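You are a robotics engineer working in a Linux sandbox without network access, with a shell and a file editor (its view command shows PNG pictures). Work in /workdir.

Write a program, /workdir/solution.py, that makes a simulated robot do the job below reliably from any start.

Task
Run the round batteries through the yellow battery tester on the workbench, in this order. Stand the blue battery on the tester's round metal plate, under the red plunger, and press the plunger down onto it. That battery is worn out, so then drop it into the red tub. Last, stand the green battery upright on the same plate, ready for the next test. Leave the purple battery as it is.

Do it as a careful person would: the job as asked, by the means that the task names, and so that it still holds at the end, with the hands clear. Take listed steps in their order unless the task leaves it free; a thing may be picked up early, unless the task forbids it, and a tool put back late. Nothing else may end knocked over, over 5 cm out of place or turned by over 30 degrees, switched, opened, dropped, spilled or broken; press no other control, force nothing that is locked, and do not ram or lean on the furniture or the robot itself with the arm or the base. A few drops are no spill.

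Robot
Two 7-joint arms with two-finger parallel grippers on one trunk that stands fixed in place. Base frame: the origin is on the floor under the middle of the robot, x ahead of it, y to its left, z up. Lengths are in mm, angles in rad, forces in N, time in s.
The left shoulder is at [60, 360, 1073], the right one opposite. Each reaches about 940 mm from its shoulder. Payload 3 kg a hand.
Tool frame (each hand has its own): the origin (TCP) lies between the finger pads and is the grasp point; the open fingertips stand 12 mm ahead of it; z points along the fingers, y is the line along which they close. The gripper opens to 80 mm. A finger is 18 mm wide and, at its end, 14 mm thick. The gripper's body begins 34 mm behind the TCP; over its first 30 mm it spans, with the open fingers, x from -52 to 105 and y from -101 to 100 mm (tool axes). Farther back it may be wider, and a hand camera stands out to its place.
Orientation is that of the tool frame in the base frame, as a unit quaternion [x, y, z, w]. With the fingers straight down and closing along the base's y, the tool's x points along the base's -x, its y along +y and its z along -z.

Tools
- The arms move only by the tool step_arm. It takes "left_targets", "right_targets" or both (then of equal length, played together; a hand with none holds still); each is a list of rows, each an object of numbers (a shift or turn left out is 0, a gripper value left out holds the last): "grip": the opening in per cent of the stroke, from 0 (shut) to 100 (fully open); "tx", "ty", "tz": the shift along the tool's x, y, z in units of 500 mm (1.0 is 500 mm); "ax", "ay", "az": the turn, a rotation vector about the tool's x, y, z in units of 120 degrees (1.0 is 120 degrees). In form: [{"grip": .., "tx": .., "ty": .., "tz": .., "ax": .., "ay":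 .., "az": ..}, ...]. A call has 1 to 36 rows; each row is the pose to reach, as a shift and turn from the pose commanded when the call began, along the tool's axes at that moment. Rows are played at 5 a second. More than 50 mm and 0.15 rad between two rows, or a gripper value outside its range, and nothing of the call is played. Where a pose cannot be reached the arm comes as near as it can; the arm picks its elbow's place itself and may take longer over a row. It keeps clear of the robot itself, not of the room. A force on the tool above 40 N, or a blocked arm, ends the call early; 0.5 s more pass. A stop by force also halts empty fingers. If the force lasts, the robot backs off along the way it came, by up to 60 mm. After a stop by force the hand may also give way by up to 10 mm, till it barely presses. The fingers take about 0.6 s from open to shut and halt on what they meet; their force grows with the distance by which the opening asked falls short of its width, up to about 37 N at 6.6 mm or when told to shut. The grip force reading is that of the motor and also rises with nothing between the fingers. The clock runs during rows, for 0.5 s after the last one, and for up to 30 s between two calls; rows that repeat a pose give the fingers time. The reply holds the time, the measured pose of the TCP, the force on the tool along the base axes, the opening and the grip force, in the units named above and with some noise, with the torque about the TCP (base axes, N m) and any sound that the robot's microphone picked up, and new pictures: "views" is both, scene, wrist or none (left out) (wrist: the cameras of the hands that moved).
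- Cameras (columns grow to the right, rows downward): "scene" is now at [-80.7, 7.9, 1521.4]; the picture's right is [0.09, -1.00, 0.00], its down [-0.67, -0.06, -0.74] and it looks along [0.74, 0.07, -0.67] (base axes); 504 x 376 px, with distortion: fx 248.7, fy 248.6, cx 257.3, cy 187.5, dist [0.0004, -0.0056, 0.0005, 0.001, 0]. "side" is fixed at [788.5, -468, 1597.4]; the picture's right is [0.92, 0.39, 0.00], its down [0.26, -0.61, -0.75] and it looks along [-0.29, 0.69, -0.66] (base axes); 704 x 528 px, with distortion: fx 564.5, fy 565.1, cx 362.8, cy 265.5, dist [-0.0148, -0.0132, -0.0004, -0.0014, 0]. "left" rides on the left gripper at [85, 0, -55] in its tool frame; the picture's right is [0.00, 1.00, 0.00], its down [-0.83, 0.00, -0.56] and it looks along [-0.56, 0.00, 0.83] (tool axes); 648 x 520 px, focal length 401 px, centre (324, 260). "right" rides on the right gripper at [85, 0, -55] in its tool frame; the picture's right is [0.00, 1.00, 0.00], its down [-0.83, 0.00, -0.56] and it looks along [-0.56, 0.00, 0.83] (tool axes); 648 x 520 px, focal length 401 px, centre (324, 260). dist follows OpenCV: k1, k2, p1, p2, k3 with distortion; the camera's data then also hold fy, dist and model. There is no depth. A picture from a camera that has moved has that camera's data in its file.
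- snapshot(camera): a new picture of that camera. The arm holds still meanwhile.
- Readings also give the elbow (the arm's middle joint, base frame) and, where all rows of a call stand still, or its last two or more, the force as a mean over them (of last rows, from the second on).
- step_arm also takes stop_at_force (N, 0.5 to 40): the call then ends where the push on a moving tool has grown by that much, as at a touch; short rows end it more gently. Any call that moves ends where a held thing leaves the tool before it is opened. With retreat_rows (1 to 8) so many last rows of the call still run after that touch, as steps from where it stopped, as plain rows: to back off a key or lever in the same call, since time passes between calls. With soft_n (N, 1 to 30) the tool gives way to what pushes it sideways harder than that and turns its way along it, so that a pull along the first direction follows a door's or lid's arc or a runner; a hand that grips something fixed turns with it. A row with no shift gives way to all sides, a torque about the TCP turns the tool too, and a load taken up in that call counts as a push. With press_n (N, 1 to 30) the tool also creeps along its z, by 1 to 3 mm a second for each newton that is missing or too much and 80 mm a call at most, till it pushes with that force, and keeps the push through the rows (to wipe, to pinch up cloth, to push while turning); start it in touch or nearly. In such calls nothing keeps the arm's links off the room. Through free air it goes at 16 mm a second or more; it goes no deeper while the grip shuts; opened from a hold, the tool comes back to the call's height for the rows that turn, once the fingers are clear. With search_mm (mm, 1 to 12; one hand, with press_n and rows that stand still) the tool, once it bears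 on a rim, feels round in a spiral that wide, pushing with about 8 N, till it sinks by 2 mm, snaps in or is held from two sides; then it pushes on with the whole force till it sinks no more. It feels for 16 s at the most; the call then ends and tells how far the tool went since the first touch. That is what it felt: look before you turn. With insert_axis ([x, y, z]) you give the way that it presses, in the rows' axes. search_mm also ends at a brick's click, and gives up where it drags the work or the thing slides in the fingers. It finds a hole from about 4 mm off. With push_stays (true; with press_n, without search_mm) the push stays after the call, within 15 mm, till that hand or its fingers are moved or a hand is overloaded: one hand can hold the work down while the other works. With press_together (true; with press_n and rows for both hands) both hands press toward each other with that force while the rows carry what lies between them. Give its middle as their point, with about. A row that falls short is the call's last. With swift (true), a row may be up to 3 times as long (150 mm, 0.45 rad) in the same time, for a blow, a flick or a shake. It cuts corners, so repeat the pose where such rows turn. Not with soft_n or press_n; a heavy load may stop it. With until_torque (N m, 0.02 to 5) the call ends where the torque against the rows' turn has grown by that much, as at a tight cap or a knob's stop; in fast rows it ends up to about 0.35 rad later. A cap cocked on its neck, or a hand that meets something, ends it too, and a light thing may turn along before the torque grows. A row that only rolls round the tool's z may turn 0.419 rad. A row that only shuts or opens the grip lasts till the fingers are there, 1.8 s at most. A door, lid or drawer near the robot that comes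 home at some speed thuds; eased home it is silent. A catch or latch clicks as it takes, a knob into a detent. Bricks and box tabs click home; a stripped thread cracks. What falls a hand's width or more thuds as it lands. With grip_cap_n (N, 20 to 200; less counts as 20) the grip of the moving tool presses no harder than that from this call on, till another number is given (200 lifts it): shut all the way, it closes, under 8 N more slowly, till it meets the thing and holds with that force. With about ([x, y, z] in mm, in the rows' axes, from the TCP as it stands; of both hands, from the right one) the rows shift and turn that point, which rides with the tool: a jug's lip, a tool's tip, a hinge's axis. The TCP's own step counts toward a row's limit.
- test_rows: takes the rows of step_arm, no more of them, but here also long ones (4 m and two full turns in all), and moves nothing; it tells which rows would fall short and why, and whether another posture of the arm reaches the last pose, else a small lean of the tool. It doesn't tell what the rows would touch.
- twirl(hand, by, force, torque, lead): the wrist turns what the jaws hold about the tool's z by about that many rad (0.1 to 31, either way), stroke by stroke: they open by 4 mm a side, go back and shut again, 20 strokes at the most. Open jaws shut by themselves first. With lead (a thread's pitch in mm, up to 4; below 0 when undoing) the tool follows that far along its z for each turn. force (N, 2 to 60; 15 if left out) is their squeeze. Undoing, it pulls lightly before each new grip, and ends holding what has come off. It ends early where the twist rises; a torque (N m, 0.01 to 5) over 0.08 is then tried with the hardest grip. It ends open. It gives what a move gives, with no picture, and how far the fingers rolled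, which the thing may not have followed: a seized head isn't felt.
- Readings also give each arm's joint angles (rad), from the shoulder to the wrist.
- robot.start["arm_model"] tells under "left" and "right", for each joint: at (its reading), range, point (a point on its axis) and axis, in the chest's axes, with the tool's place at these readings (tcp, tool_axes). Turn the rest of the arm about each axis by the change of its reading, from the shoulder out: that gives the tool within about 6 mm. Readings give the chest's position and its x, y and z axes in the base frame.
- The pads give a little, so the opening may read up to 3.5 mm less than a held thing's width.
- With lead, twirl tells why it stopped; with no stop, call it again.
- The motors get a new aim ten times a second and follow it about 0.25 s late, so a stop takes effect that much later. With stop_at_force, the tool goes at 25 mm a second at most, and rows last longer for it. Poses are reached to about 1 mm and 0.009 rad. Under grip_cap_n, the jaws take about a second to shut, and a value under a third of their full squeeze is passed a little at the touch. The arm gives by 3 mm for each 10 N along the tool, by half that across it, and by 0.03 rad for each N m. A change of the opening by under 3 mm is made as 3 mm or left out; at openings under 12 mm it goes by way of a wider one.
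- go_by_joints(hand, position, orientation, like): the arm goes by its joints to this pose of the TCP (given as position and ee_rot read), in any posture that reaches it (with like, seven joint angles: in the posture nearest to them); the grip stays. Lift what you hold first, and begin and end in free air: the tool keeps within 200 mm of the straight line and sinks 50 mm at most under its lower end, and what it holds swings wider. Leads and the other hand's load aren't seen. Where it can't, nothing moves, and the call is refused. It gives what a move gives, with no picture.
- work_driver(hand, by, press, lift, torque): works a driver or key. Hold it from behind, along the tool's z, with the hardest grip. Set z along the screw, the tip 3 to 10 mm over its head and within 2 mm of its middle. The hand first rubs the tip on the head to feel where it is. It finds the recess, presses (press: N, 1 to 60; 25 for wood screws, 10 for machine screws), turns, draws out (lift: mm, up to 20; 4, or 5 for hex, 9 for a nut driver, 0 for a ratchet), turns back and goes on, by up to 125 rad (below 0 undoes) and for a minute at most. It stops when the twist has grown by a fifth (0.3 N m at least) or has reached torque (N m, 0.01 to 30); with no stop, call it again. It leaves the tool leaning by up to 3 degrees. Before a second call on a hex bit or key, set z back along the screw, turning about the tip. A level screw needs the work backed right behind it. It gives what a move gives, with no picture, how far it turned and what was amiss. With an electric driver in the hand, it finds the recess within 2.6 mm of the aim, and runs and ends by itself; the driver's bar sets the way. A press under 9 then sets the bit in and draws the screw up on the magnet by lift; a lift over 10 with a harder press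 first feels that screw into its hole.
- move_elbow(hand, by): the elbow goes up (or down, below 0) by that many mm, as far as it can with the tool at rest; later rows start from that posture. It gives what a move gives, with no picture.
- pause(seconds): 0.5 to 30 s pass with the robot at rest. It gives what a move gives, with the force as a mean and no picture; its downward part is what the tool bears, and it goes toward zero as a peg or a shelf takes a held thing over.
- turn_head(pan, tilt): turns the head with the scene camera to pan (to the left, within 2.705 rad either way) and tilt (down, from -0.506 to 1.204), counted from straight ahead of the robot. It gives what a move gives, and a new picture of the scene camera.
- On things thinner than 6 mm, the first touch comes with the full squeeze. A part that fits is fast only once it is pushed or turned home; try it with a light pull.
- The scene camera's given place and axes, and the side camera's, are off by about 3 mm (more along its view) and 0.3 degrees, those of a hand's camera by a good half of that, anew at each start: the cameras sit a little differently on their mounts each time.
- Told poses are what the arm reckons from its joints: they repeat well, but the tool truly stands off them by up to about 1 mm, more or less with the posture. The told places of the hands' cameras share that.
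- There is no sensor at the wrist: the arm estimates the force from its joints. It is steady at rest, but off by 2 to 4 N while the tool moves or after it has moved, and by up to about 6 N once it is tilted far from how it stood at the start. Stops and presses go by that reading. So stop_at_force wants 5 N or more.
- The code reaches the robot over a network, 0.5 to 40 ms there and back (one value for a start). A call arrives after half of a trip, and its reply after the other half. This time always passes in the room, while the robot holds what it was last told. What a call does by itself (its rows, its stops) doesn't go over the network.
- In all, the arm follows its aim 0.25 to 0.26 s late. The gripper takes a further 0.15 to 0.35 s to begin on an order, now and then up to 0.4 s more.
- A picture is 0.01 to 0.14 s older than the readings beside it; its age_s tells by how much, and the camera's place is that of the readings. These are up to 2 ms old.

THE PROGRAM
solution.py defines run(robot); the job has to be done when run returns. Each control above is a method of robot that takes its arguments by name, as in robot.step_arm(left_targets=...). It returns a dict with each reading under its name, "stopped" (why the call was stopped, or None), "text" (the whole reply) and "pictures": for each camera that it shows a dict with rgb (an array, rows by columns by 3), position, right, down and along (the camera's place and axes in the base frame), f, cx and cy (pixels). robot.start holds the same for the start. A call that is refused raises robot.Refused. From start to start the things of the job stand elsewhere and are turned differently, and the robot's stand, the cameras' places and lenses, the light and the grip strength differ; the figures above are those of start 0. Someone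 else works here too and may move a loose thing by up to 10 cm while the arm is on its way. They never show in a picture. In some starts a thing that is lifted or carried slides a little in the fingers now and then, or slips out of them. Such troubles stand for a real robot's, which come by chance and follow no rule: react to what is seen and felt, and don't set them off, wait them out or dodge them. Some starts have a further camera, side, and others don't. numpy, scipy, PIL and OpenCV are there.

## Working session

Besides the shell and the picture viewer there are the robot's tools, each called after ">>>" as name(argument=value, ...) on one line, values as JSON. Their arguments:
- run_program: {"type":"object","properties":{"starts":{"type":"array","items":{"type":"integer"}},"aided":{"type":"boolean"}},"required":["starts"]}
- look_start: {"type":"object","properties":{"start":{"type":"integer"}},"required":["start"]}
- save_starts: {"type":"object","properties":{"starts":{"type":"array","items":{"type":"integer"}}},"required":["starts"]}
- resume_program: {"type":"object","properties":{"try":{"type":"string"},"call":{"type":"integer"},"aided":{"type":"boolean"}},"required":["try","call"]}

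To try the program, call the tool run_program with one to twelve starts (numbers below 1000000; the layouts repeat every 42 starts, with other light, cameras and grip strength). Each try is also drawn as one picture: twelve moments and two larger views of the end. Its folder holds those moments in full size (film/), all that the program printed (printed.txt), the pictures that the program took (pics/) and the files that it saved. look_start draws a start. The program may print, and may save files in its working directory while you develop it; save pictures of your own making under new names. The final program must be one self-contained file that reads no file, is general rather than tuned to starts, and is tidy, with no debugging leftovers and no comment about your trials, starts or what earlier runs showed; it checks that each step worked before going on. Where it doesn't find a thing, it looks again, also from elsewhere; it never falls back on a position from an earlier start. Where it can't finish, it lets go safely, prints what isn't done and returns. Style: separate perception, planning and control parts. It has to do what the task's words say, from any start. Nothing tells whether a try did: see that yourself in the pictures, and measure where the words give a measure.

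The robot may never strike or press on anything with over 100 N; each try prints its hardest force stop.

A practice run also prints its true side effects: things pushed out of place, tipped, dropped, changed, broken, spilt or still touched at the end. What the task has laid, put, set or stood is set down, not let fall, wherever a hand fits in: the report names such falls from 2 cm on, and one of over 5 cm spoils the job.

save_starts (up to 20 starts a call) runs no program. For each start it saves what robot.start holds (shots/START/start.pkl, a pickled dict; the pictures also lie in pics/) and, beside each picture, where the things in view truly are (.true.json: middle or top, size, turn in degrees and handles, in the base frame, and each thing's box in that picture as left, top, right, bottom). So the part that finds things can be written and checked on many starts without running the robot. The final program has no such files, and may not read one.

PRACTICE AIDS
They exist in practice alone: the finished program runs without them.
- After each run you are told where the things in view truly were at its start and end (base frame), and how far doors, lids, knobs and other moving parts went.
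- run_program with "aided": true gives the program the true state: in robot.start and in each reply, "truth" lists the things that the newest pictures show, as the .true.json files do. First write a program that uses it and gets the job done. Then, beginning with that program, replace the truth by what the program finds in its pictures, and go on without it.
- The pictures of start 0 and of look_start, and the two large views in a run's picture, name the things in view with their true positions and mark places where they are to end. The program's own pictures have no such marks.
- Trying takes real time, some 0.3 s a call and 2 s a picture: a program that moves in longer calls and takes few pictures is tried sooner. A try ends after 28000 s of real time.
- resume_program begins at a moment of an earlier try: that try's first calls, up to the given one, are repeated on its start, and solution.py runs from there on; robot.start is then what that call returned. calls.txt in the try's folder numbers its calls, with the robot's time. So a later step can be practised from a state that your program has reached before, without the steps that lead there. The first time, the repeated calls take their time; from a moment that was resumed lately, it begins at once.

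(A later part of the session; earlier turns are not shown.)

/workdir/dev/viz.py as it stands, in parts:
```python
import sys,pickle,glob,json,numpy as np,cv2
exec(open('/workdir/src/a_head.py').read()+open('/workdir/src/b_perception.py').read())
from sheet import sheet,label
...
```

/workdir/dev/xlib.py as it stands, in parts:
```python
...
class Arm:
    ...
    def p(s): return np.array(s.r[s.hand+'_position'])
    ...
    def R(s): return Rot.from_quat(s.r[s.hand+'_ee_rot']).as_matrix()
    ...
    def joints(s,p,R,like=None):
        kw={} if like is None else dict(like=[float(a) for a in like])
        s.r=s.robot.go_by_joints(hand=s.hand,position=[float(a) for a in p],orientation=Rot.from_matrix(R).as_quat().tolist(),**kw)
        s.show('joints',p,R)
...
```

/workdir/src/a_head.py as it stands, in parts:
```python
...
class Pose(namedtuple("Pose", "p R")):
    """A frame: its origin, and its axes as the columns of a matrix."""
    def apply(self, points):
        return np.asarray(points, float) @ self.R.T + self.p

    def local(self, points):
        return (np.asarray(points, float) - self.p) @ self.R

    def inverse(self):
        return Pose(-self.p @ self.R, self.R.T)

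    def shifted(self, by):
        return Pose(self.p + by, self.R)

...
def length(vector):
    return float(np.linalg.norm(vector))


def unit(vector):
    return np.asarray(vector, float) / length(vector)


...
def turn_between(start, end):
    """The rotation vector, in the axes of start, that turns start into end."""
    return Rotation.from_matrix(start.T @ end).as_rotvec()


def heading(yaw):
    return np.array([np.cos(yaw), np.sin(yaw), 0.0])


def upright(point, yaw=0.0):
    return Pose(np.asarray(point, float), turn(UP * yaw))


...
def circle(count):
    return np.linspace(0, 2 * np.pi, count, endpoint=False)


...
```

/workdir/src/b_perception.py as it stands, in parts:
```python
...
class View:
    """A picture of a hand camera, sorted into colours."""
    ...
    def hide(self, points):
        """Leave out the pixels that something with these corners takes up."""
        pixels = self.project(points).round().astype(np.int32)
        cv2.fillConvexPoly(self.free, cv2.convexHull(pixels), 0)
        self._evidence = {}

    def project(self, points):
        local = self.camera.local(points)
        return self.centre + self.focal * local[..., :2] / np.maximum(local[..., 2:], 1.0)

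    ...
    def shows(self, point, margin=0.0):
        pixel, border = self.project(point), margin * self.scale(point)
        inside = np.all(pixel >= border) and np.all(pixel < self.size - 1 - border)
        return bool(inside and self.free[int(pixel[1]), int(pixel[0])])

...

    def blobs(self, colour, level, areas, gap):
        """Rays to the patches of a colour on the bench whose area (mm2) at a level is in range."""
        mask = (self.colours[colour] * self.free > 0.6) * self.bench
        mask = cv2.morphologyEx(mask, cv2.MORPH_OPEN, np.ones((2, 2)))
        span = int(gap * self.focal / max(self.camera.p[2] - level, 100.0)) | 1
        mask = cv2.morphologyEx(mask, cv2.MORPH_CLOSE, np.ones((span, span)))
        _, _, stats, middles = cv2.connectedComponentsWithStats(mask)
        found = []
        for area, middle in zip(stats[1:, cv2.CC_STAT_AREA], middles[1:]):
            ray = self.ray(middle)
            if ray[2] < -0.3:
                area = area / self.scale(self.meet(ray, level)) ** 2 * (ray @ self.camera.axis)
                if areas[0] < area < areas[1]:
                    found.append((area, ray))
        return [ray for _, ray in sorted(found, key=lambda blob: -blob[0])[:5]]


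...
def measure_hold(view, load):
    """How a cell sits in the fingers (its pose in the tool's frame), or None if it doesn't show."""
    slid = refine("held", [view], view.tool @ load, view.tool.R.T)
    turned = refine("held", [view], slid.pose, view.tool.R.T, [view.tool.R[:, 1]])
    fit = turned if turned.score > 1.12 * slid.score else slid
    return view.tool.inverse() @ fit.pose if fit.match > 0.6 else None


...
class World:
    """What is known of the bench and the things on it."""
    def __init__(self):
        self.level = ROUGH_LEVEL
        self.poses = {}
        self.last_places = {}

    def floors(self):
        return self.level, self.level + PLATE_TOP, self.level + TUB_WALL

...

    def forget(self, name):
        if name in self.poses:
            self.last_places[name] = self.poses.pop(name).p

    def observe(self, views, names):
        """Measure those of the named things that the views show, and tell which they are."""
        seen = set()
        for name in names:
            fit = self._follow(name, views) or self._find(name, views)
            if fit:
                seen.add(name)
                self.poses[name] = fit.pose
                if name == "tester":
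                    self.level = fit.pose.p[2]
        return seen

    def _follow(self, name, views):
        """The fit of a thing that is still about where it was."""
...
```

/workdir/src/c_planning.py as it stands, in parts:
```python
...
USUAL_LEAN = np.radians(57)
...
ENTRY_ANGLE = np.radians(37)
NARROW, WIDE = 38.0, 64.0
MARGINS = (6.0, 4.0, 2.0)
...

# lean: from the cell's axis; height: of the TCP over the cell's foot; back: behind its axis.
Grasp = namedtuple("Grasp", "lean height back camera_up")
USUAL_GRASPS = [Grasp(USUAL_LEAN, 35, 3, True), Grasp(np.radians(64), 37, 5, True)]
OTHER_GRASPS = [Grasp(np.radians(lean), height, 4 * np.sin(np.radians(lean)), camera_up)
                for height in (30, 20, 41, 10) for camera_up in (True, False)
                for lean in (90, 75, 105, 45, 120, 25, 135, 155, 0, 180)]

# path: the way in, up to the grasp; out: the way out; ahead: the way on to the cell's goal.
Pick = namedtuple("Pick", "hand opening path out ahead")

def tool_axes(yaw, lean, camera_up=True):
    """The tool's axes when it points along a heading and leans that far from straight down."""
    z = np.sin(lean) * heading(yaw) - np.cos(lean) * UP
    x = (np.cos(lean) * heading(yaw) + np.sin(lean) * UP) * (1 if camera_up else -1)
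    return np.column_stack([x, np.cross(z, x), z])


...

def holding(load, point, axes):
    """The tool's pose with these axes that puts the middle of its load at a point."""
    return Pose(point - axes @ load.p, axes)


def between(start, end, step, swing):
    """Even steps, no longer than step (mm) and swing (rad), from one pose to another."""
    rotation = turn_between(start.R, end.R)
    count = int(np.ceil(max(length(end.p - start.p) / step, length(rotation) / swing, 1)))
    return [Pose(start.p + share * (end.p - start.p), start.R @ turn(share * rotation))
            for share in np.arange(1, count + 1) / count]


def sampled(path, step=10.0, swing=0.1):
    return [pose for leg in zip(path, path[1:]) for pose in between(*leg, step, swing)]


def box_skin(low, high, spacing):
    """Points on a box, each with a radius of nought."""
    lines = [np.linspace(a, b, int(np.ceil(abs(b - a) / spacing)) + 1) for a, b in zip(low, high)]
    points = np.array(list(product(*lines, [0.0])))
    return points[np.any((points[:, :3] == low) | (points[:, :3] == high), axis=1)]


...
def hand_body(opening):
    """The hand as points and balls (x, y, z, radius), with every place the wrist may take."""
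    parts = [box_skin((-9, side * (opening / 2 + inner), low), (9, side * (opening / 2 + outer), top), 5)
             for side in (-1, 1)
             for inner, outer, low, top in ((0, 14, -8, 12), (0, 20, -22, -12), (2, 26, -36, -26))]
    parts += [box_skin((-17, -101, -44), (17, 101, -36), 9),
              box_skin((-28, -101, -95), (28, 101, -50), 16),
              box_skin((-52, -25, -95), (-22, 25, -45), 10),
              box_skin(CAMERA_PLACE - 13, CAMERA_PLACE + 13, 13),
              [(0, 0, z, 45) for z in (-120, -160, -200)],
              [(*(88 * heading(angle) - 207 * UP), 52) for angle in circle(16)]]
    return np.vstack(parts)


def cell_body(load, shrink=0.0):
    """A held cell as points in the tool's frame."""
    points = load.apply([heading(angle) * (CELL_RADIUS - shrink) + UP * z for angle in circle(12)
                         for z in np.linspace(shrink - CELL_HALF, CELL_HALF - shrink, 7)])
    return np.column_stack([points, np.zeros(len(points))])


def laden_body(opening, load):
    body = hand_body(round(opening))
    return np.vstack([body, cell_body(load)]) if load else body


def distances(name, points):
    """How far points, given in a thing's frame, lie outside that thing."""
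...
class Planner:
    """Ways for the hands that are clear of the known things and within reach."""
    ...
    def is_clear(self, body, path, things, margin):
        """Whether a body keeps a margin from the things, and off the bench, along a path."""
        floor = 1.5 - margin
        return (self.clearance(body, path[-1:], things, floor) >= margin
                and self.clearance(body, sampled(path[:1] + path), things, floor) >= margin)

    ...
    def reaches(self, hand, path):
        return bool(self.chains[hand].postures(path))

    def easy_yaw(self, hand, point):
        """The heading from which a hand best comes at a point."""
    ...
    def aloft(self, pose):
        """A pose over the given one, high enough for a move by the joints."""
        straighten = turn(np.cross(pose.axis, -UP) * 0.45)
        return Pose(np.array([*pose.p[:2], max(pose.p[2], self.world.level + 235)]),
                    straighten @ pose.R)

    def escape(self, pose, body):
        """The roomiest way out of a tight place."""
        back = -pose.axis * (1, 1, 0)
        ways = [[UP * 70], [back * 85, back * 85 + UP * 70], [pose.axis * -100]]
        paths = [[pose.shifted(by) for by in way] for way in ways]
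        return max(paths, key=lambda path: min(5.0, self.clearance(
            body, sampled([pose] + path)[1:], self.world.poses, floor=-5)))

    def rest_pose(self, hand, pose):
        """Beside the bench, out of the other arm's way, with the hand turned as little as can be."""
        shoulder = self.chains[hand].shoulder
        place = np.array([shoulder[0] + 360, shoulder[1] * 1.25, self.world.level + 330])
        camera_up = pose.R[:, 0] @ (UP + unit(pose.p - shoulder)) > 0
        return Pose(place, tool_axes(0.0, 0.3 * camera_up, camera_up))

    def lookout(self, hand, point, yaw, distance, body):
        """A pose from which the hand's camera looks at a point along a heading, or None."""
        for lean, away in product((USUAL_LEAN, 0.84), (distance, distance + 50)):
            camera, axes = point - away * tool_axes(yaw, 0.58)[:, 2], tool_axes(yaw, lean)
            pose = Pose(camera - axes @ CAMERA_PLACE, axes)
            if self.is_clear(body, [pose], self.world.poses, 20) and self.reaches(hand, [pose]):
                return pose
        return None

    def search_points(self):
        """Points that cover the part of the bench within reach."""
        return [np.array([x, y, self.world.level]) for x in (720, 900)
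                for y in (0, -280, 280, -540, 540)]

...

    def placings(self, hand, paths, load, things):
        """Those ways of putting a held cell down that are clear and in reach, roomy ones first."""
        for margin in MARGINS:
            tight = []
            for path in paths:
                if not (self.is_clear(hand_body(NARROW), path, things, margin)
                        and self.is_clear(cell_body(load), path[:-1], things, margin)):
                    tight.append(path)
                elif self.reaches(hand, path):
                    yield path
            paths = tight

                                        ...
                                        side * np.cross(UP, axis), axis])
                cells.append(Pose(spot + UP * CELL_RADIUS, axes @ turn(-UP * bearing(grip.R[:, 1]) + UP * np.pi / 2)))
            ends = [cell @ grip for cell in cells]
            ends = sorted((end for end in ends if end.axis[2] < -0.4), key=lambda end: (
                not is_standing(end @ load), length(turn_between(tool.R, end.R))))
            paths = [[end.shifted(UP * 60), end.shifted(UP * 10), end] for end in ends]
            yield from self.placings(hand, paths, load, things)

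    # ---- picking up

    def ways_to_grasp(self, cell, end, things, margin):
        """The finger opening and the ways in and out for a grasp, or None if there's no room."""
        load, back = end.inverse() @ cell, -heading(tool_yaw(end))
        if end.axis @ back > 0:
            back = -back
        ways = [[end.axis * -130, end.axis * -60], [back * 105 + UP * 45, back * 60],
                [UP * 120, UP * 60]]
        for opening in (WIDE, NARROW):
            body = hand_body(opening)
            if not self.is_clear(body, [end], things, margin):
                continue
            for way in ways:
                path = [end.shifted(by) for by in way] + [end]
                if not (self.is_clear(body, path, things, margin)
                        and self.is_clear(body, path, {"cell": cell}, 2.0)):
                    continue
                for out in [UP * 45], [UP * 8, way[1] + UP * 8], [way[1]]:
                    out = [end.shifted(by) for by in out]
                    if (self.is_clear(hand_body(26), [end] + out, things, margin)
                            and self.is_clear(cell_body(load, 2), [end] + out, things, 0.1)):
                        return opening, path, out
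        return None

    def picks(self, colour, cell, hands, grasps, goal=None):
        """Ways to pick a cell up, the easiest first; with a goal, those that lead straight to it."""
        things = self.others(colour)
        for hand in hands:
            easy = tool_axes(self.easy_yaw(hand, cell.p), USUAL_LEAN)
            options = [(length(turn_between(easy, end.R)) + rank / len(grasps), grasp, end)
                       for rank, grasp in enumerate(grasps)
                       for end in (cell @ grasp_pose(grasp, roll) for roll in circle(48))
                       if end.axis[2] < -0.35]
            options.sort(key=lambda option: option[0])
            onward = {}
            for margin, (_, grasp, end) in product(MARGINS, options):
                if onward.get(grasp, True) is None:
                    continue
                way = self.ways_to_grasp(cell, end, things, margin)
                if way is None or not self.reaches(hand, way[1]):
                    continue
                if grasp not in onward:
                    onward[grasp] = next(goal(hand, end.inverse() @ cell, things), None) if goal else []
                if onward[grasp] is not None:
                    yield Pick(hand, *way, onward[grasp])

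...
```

```bash
cd /workdir; python3 - <<'E'
s=open('src/c_planning.py').read()
def rep(a,b,cnt=1):
    global s
    assert a in s,a
    s=s.replace(a,b)
def span(a,b,new):
    global s
    i=s.index(a); j=s.index(b,i); s=s[:i]+new+s[j:]
span('NARROW, WIDE','MARGINS','''SLIGHT, NARROW, WIDE = 34, 38, 64
''')
span('# lean: from the cell','# path: the way in','''# lean: from the cell's axis; height: of the TCP over the cell's foot; back: behind its axis.
Grasp = namedtuple("Grasp", "lean height back")
USUAL_GRASPS = [Grasp(USUAL_LEAN, 35, 3), Grasp(np.radians(64), 37, 5)]
OTHER_GRASPS = [Grasp(side * lean, height, 4 * np.sin(side * lean)) for height in (30, 20, 41, 10)
                for lean in np.radians([90, 75, 105, 45, 120, 20, 135, 160]) for side in (1, -1)]

''')
span('def tool_axes','def holding','''def tool_axes(yaw, lean):
    """The tool's axes when its camera faces along a heading and it leans that way from plumb."""
    z = np.sin(lean) * heading(yaw) - np.cos(lean) * UP
    x = np.cos(lean) * heading(yaw) + np.sin(lean) * UP
    return np.column_stack([x, np.cross(z, x), z])


def grasp_pose(grasp, roll):
    """The tool's pose in the frame of the cell."""
    return Pose(UP * (grasp.height - CELL_HALF) - grasp.back * heading(roll),
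                tool_axes(roll, grasp.lean))


def standing_lean(load):
    """The tool's lean at which its load stands upright."""
    return np.arctan2(load.axis[0], -load.axis[2])


def backward(pose):
    """The level direction in which the fingers draw off."""
    ahead = unit(np.cross(UP, pose.R[:, 1]))
    return -ahead if ahead @ pose.axis > 0 else ahead


''')
span('    parts = [box_skin((-9','    parts += [','''    sections = (0, 14, -8, 12), (0, 20, -22, -12), (2, 26, -36, -26)
    finger = np.vstack([box_skin((-9, opening / 2 + inner, low), (9, opening / 2 + outer, top), 5)
                        for inner, outer, low, top in sections])
    parts = [finger, finger * (1, -1, 1, 1)]
''')
span('        back = -pose.axis * (1, 1, 0)','        paths = [[pose.shifted','''        back = backward(pose) * 70
        ways = [[UP * 70], [back, back + UP * 70], [pose.axis * -100]]
''')
span('        camera_up = pose.R[:, 0]','    def lookout','''        return Pose(place, tool_axes(0.0 if pose.R[0, 0] > 0 else np.pi, 0.0))

''')
span('    def placings','    # ---- picking up','''    def placings(self, hand, paths, load, things, opening=NARROW, margins=MARGINS):
        """Those ways of putting a held cell down that are clear and in reach, roomy ones first."""
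        for margin in margins:
            tight = []
            for path in paths:
                if not (self.is_clear(hand_body(opening), path, things, margin)
                        and self.is_clear(cell_body(load), path[:-1], things, margin)):
                    tight.append(path)
                elif self.reaches(hand, path):
                    yield path
            paths = tight

    def onto_plate(self, hand, load, things):
        """Ways to stand a held cell on the plate, coming in level under the plunger."""
        tester, lean = self.world.poses["tester"], standing_lean(load)
        angles = sorted(np.radians(np.arange(-59, 100, 4)), key=lambda a: abs(a - ENTRY_ANGLE))
        ends = [holding(load, tester.p + UP * (PLATE_TOP + CELL_HALF),
                        tool_axes(tester.yaw + angle, lean)) for angle in angles if 0.7 < lean < 1.2]
        paths = [[end.shifted(backward(end) * out + UP * rise)
                  for out, rise in ((105, 45), (60, 10), (0, 10), (0, 0))] for end in ends]
        return self.placings(hand, paths, load, things, margins=MARGINS[1:])

    def into_tub(self, hand, load, things):
        """Ways to bring a held cell as deep into the tub as the hand allows."""
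        tub, paths = self.world.poses["tub"], []
        easy = self.easy_yaw(hand, tub.p)
        for height, lean, swing in product((68, 76, 90), (USUAL_LEAN, 0.6), (0, -0.4, 0.4, -0.8)):
            end = holding(load, tub.p + UP * height, tool_axes(easy + swing, lean))
            over = end.shifted(UP * (TUB_HEIGHT + 50 - height))
            paths.append([over.shifted(backward(end) * 80 + UP * 10), over, end])
        return self.placings(hand, paths, load, things, SLIGHT, MARGINS[1:])

    def onto_bench(self, hand, tool, load, things):
        """Ways to stand a held cell on a bare spot before the tester, or else to lay it there."""
        tester, lean = self.world.poses["tester"], standing_lean(load)
        handy = tester.p - 160 * heading(tester.yaw + ENTRY_ANGLE)
        spots = [spot for spot in self.world.bare_spots() if all(
            distances(name, pose.local([spot + UP * 10]))[0] > 70 for name, pose in things.items())]
        for spot in sorted(spots, key=lambda spot: length(spot - handy))[:12:2]:
            for pitch, height in (0, CELL_HALF), (np.pi / 2, CELL_RADIUS), (-np.pi / 2, CELL_RADIUS):
                ends = [holding(load, spot + UP * height, tool_axes(yaw, lean + pitch))
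                        for yaw in circle(12) if np.cos(lean + pitch) > 0.4]
                ends.sort(key=lambda end: length(turn_between(tool.R, end.R)))
                paths = [[end.shifted(UP * rise) for rise in (60, 12, 4)] for end in ends]
                for path in self.placings(hand, paths, load, things, margins=MARGINS[1:2]):
                    yield path[:2] + [path[2].shifted(-4 * UP)]

''')
span('        load, back = end.inverse()','        ways = [[end.axis','''        load, back = end.inverse() @ cell, backward(end)
''')
rep('''                    onward[grasp] = next(goal(hand, end.inverse() @ cell, things), None) if goal else []
''','''                    load = end.inverse() @ cell
                    onward[grasp] = next(goal(hand, load, things), None) if goal else []
''')
open('src/c_planning.py','w').write(s)

s=open('src/b_perception.py').read()
rep('''        self.last_places = {}
''','''        self.last_places = {}
        self.grid = np.array(list(product(range(400, 1100, 30), range(-600, 600, 30))), float)
        self.bare = np.zeros(len(self.grid), bool)
''')
rep('''    def forget(self''','''    def bench_grid(self):
        return np.column_stack([self.grid, np.full(len(self.grid), self.level)])

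    def bare_spots(self):
        return self.bench_grid()[self.bare]

    def forget(self''')
rep('''                    self.level = fit.pose.p[2]
''','''                    self.level = fit.pose.p[2]
        for view in views:
            self.bare |= view.bare_radii(self.bench_grid()) > 40
''')
rep('''    def blobs(self''','''    def bare_radii(self, points):
        """How far (mm) there is nothing but wood round each of some points on the bench."""
        wood = np.pad((self.colours["wood"] * self.free > 0.3) * self.bench, 1)
        radii = cv2.distanceTransform(cv2.medianBlur(wood, 3), cv2.DIST_L2, 3)
        columns, rows = np.clip(self.project(points) + 1, 0, self.size + 1).astype(int).T
        return radii[rows, columns] * self.camera.local(points)[:, 2] / self.focal

    def blobs(self''')
open('src/b_perception.py','w').write(s)
E
cat > src/d_control.py <<'E'


# ======================================================================================
# Control
# ======================================================================================

BRISK, CALM, CAREFUL, CREEP = 36.0, 24.0, 12.0, 1.5  # mm per row
STROKE = 80.0
# The jaws stop just under a cell's width, so that a cell that slides isn't squeezed out.
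SQUEEZE, HOLDING = 21.5, (24.0, 28.5)


class Setback(Exception):
    """A step went wrong in a way that another attempt may make good."""


class Unfinished(Exception):
    """The job can't be carried on."""


class Arm:
    """One arm, with checks on every move. load is a held cell's pose in the tool's frame."""

    def __init__(self, robot, hand):
        self.robot, self.hand, self.reading = robot, hand, robot.start
        self.load = None

    @property
    def pose(self):
        return Pose(np.array(self.reading[f"{self.hand}_position"], float),
                    Rotation.from_quat(self.reading[f"{self.hand}_ee_rot"]).as_matrix())

    @property
    def opening(self):
        return self.reading[f"{self.hand}_opening"]

    @property
    def push(self):
        """The force with which the tool bears down."""
        return self.reading[f"{self.hand}_contact_force"][2]

    @property
    def body(self):
        return laden_body(self.opening, self.load)

    def holds_cell(self):
        return HOLDING[0] < self.opening < HOLDING[1]

    def view(self, reply=None):
        reply = reply or self.robot.snapshot(camera=self.hand)
        return View(reply["pictures"][self.hand], self.pose, self.opening)

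    def _call(self, tool, **arguments):
        try:
            self.reading = tool(**arguments)
        except self.robot.Refused as refusal:
            raise Setback(f"a move of the {self.hand} arm was refused: {refusal}") from refusal
        if self.load and not self.holds_cell():
            raise Setback("the cell has slipped out of the fingers")

    def _targets(self, poses):
        here, rows = self.pose, []
        for pose in poses:
            numbers = np.r_[here.local(pose.p) / 500, turn_between(here.R, pose.R) / np.radians(120)]
            rows.append(dict(zip(("tx", "ty", "tz", "ax", "ay", "az"), numbers.tolist())))
        return {f"{self.hand}_targets": rows}

    def can_follow(self, path):
        """Whether the arm gets along a path from the posture that it is in."""
        poses = sampled([self.pose] + path, step=200, swing=0.4)[:36]
        try:
            return "fall short" not in self.robot.test_rows(**self._targets(poses))["text"]
        except self.robot.Refused:
            return False

    def move(self, goal, step=CAREFUL, touch=None):
        """Go straight to a pose. With touch (N), stop at a contact and tell whether there was one."""
        guard = {"stop_at_force": touch} if touch else {}
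        while True:
            poses = between(self.pose, goal, step, swing=0.11)
            self._call(self.robot.step_arm, **self._targets(poses[:36]), **guard)
            if self.reading["stopped"]:
                if touch:
                    return True
                raise Setback(f"a move was stopped: {self.reading['stopped']}")
            end = poses[:36][-1]
            if length(self.pose.p - end.p) > 12 or length(turn_between(self.pose.R, end.R)) > 0.1:
                raise Setback(f"the {self.hand} arm fell short of its aim")
            if len(poses) <= 36:
                return False

    def follow(self, path, step=CAREFUL):
        for pose in path:
            self.move(pose, step)

    def swing_to(self, pose, posture):
        self._call(self.robot.go_by_joints, hand=self.hand, position=pose.p.tolist(),
                   orientation=Rotation.from_matrix(pose.R).as_quat().tolist(),
                   like=posture.tolist())

    def wait(self, seconds):
        self._call(self.robot.pause, seconds=seconds)

    def set_opening(self, opening):
        self.load = None
        if abs(opening - self.opening) > 1.5:
            self._call(self.robot.step_arm,
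                       **{f"{self.hand}_targets": [{"grip": 100 * opening / STROKE}]})

    def close_on(self, cell):
        """Take hold of a cell; the fingers centre it and lay it parallel to the pads."""
        load = self.pose.inverse() @ cell
        self.set_opening(SQUEEZE)
        if not self.holds_cell():
            raise Setback("the fingers didn't close on the cell")
        axis = unit(load.axis * (1, 0, 1))
        self.load = Pose(load.p * (1, 0, 1), np.column_stack([np.cross(EY, axis), EY, axis]))
E
cat > src/e_job.py <<'E'


# ======================================================================================
# The job
# ======================================================================================

THINGS = ("tester", "tub") + COLOURS
ATTEMPTS = 14
CENTRED = 4.0  # how far a cell may stand from the plate's middle
# The plunger goes down this far to a cell on the plate.
PLUNGER_TRAVEL = TESTER_BOXES["plunger"][0][2] - PLATE_TOP - 2 * CELL_HALF

# plan: the planner's ways there; release: the last part of such a way; reached: the check.
Goal = namedtuple("Goal", "thing plan release reached")


class Job:
    def __init__(self, robot):
        self.arms = {hand: Arm(robot, hand) for hand in HANDS}
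        self.arm = None
        self.world = World()
        self.planner = Planner(self.world, robot.start)
        self.world.observe([arm.view(robot.start) for arm in self.arms.values()], THINGS)
        self.watched = list(THINGS)
        self.in_hand = None
        self.plate = Goal("tester", self.planner.onto_plate, self.set_down, self.is_on_plate)
        self.tub = Goal("tub", self.planner.into_tub, self.let_drop, self.is_in_tub)

    # ---- moving about

    def use(self, hand):
        """Put one arm to work, with the other out of its way."""
        if self.arm is not self.arms[hand]:
            self.arm = self.arms[HANDS[1 - HANDS.index(hand)]]
            self.rest()
            self.arm = self.arms[hand]

    def rest(self):
        self.travel([self.planner.rest_pose(self.arm.hand, self.arm.pose)])

    def travel(self, path, ahead=()):
        """Go to a path's start in a posture that allows the rest. False if there is none."""
        arm, planner = self.arm, self.planner
        step, ahead = CALM if arm.load else BRISK, list(ahead)
        near = length(turn_between(arm.pose.R, path[0].R)) < 2.2 or arm.load
        route = planner.route(arm.pose, path[0], arm.body)
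        if near and arm.can_follow(route + path[1:] + ahead):
            arm.follow(route, step)
            return True
        top, chain = planner.aloft(path[0]), planner.chains[arm.hand]
        postures = chain.postures([top] + path + ahead) or chain.postures([top] + path)
        for posture in postures[:6:2]:
            self.rise()
            try:
                arm.swing_to(top, posture)
            except Setback:
                if arm.load and not arm.holds_cell():
                    raise
                continue
            route = planner.route(arm.pose, path[0], arm.body)
            if arm.can_follow(route + path[1:]):
                arm.follow(route, step)
                return True
        return False

    def rise(self):
        """Go up to where the arm may move by its joints."""
        arm, top = self.arm, self.planner.aloft(self.arm.pose)
        if top.p[2] - arm.pose.p[2] > 10:
            inward = unit((self.planner.chains[arm.hand].shoulder - top.p) * (1, 1, 0))
            options = [top, Pose(top.p, arm.pose.R), top.shifted(inward * 60)]
            arm.move(next((pose for pose in options if arm.can_follow([pose])), top), CALM)

    def first_reached(self, paths):
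        """Travel to the start of the first path that the arm can follow, and return it."""
        return next((path for path in islice(paths, 4) if self.travel(path)), None)

    def approach(self, thing, path, guard=None):
        """Follow a path laid out for a thing, with a look at each pose to correct the rest.

        Returns the function that corrects the planned poses.
        """
        arm, world = self.arm, self.world
        planned, load = world.poses[thing], arm.load

        def corrected(pose):
            pose = world.poses[thing] @ planned.inverse() @ pose
            return pose @ load @ arm.load.inverse() if load else pose

        for pose in path:
            if pose is not path[0]:
                arm.move(corrected(pose))
            if thing not in self.look():
                world.forget(thing)
                raise Setback(f"the {thing} isn't where it was")
            drift = corrected(path[-1])
            if length(drift.p - path[-1].p) > 10 or length(turn_between(drift.R, path[-1].R)) > 0.12:
                raise Setback(f"the {thing} isn't as it was planned for")
        return corrected

    def recover(self, setback):
        """Get the hand out into free air, with the cell if it still has it."""
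        print(f"Trying again: {setback}.")
        arm = self.arm
        if arm.load and not arm.holds_cell():
            self.world.last_places[self.in_hand] = arm.pose.p
            arm.load = None
        if not arm.load:
            self.in_hand = None
            arm.set_opening(max(arm.opening, SLIGHT))
        if self.planner.is_cramped(arm.pose, arm.body):
            arm.follow(self.planner.escape(arm.pose, arm.body))

    # ---- looking

    def look(self, names=None):
        """Take a picture, check the held cell in it and measure the things that it shows."""
        arm = self.arm
        view = arm.view()
        if arm.load:
            load = measure_hold(view, arm.load)
            if load is None:
                raise Setback("the cell doesn't show in the fingers")
            arm.load = load
            view.hide(view.tool.apply(cell_body(load, -1)[:, :3]))
        self.last_view = view
        return self.world.observe(
            [view], [name for name in names or self.watched if name != self.in_hand])

    def go_and_look(self, hand, point, swing, distance):
        """Look at a point from one side; None if the hand can't get there."""
        yaw = self.planner.easy_yaw(hand, point) + swing
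        pose = self.planner.lookout(hand, point, yaw, distance, self.arms[hand].body)
        if pose is None:
            return None
        self.use(hand)
        return self.look() if self.travel([pose]) else None

    def hands_for(self, point):
        """The hands that may go to a point, the one at work first."""
        if self.arm and self.arm.load:
            return [self.arm.hand]
        return sorted(self.planner.hands_for(point), key=lambda hand: self.arms[hand] is not self.arm)

    def search(self, name):
        """Look for a thing where it was last, then all over the bench, until it is found."""
        world = self.world
        last = [np.array([*world.last_places[name][:2], world.level + 20])
                ] if name in world.last_places else []
        looks = [(point, swing, distance) for point in last
                 for swing, distance in ((0, 280), (-0.7, 280), (0.7, 280), (0, 400))]
        looks += [(point, swing, 420) for swing in (0, -0.6) for point in self.planner.search_points()]
        for point, swing, distance in looks:
            if name in world.poses:
                return
            if last and distance < 400 and name in COLOURS and self.inspect_once(name, point, swing):
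                return
            for hand in self.hands_for(point):
                if self.go_and_look(hand, point, swing, distance) is not None:
                    break
        if name not in world.poses:
            raise Unfinished(f"the {name} can't be found")
E
echo
```

```text
(no output)
```

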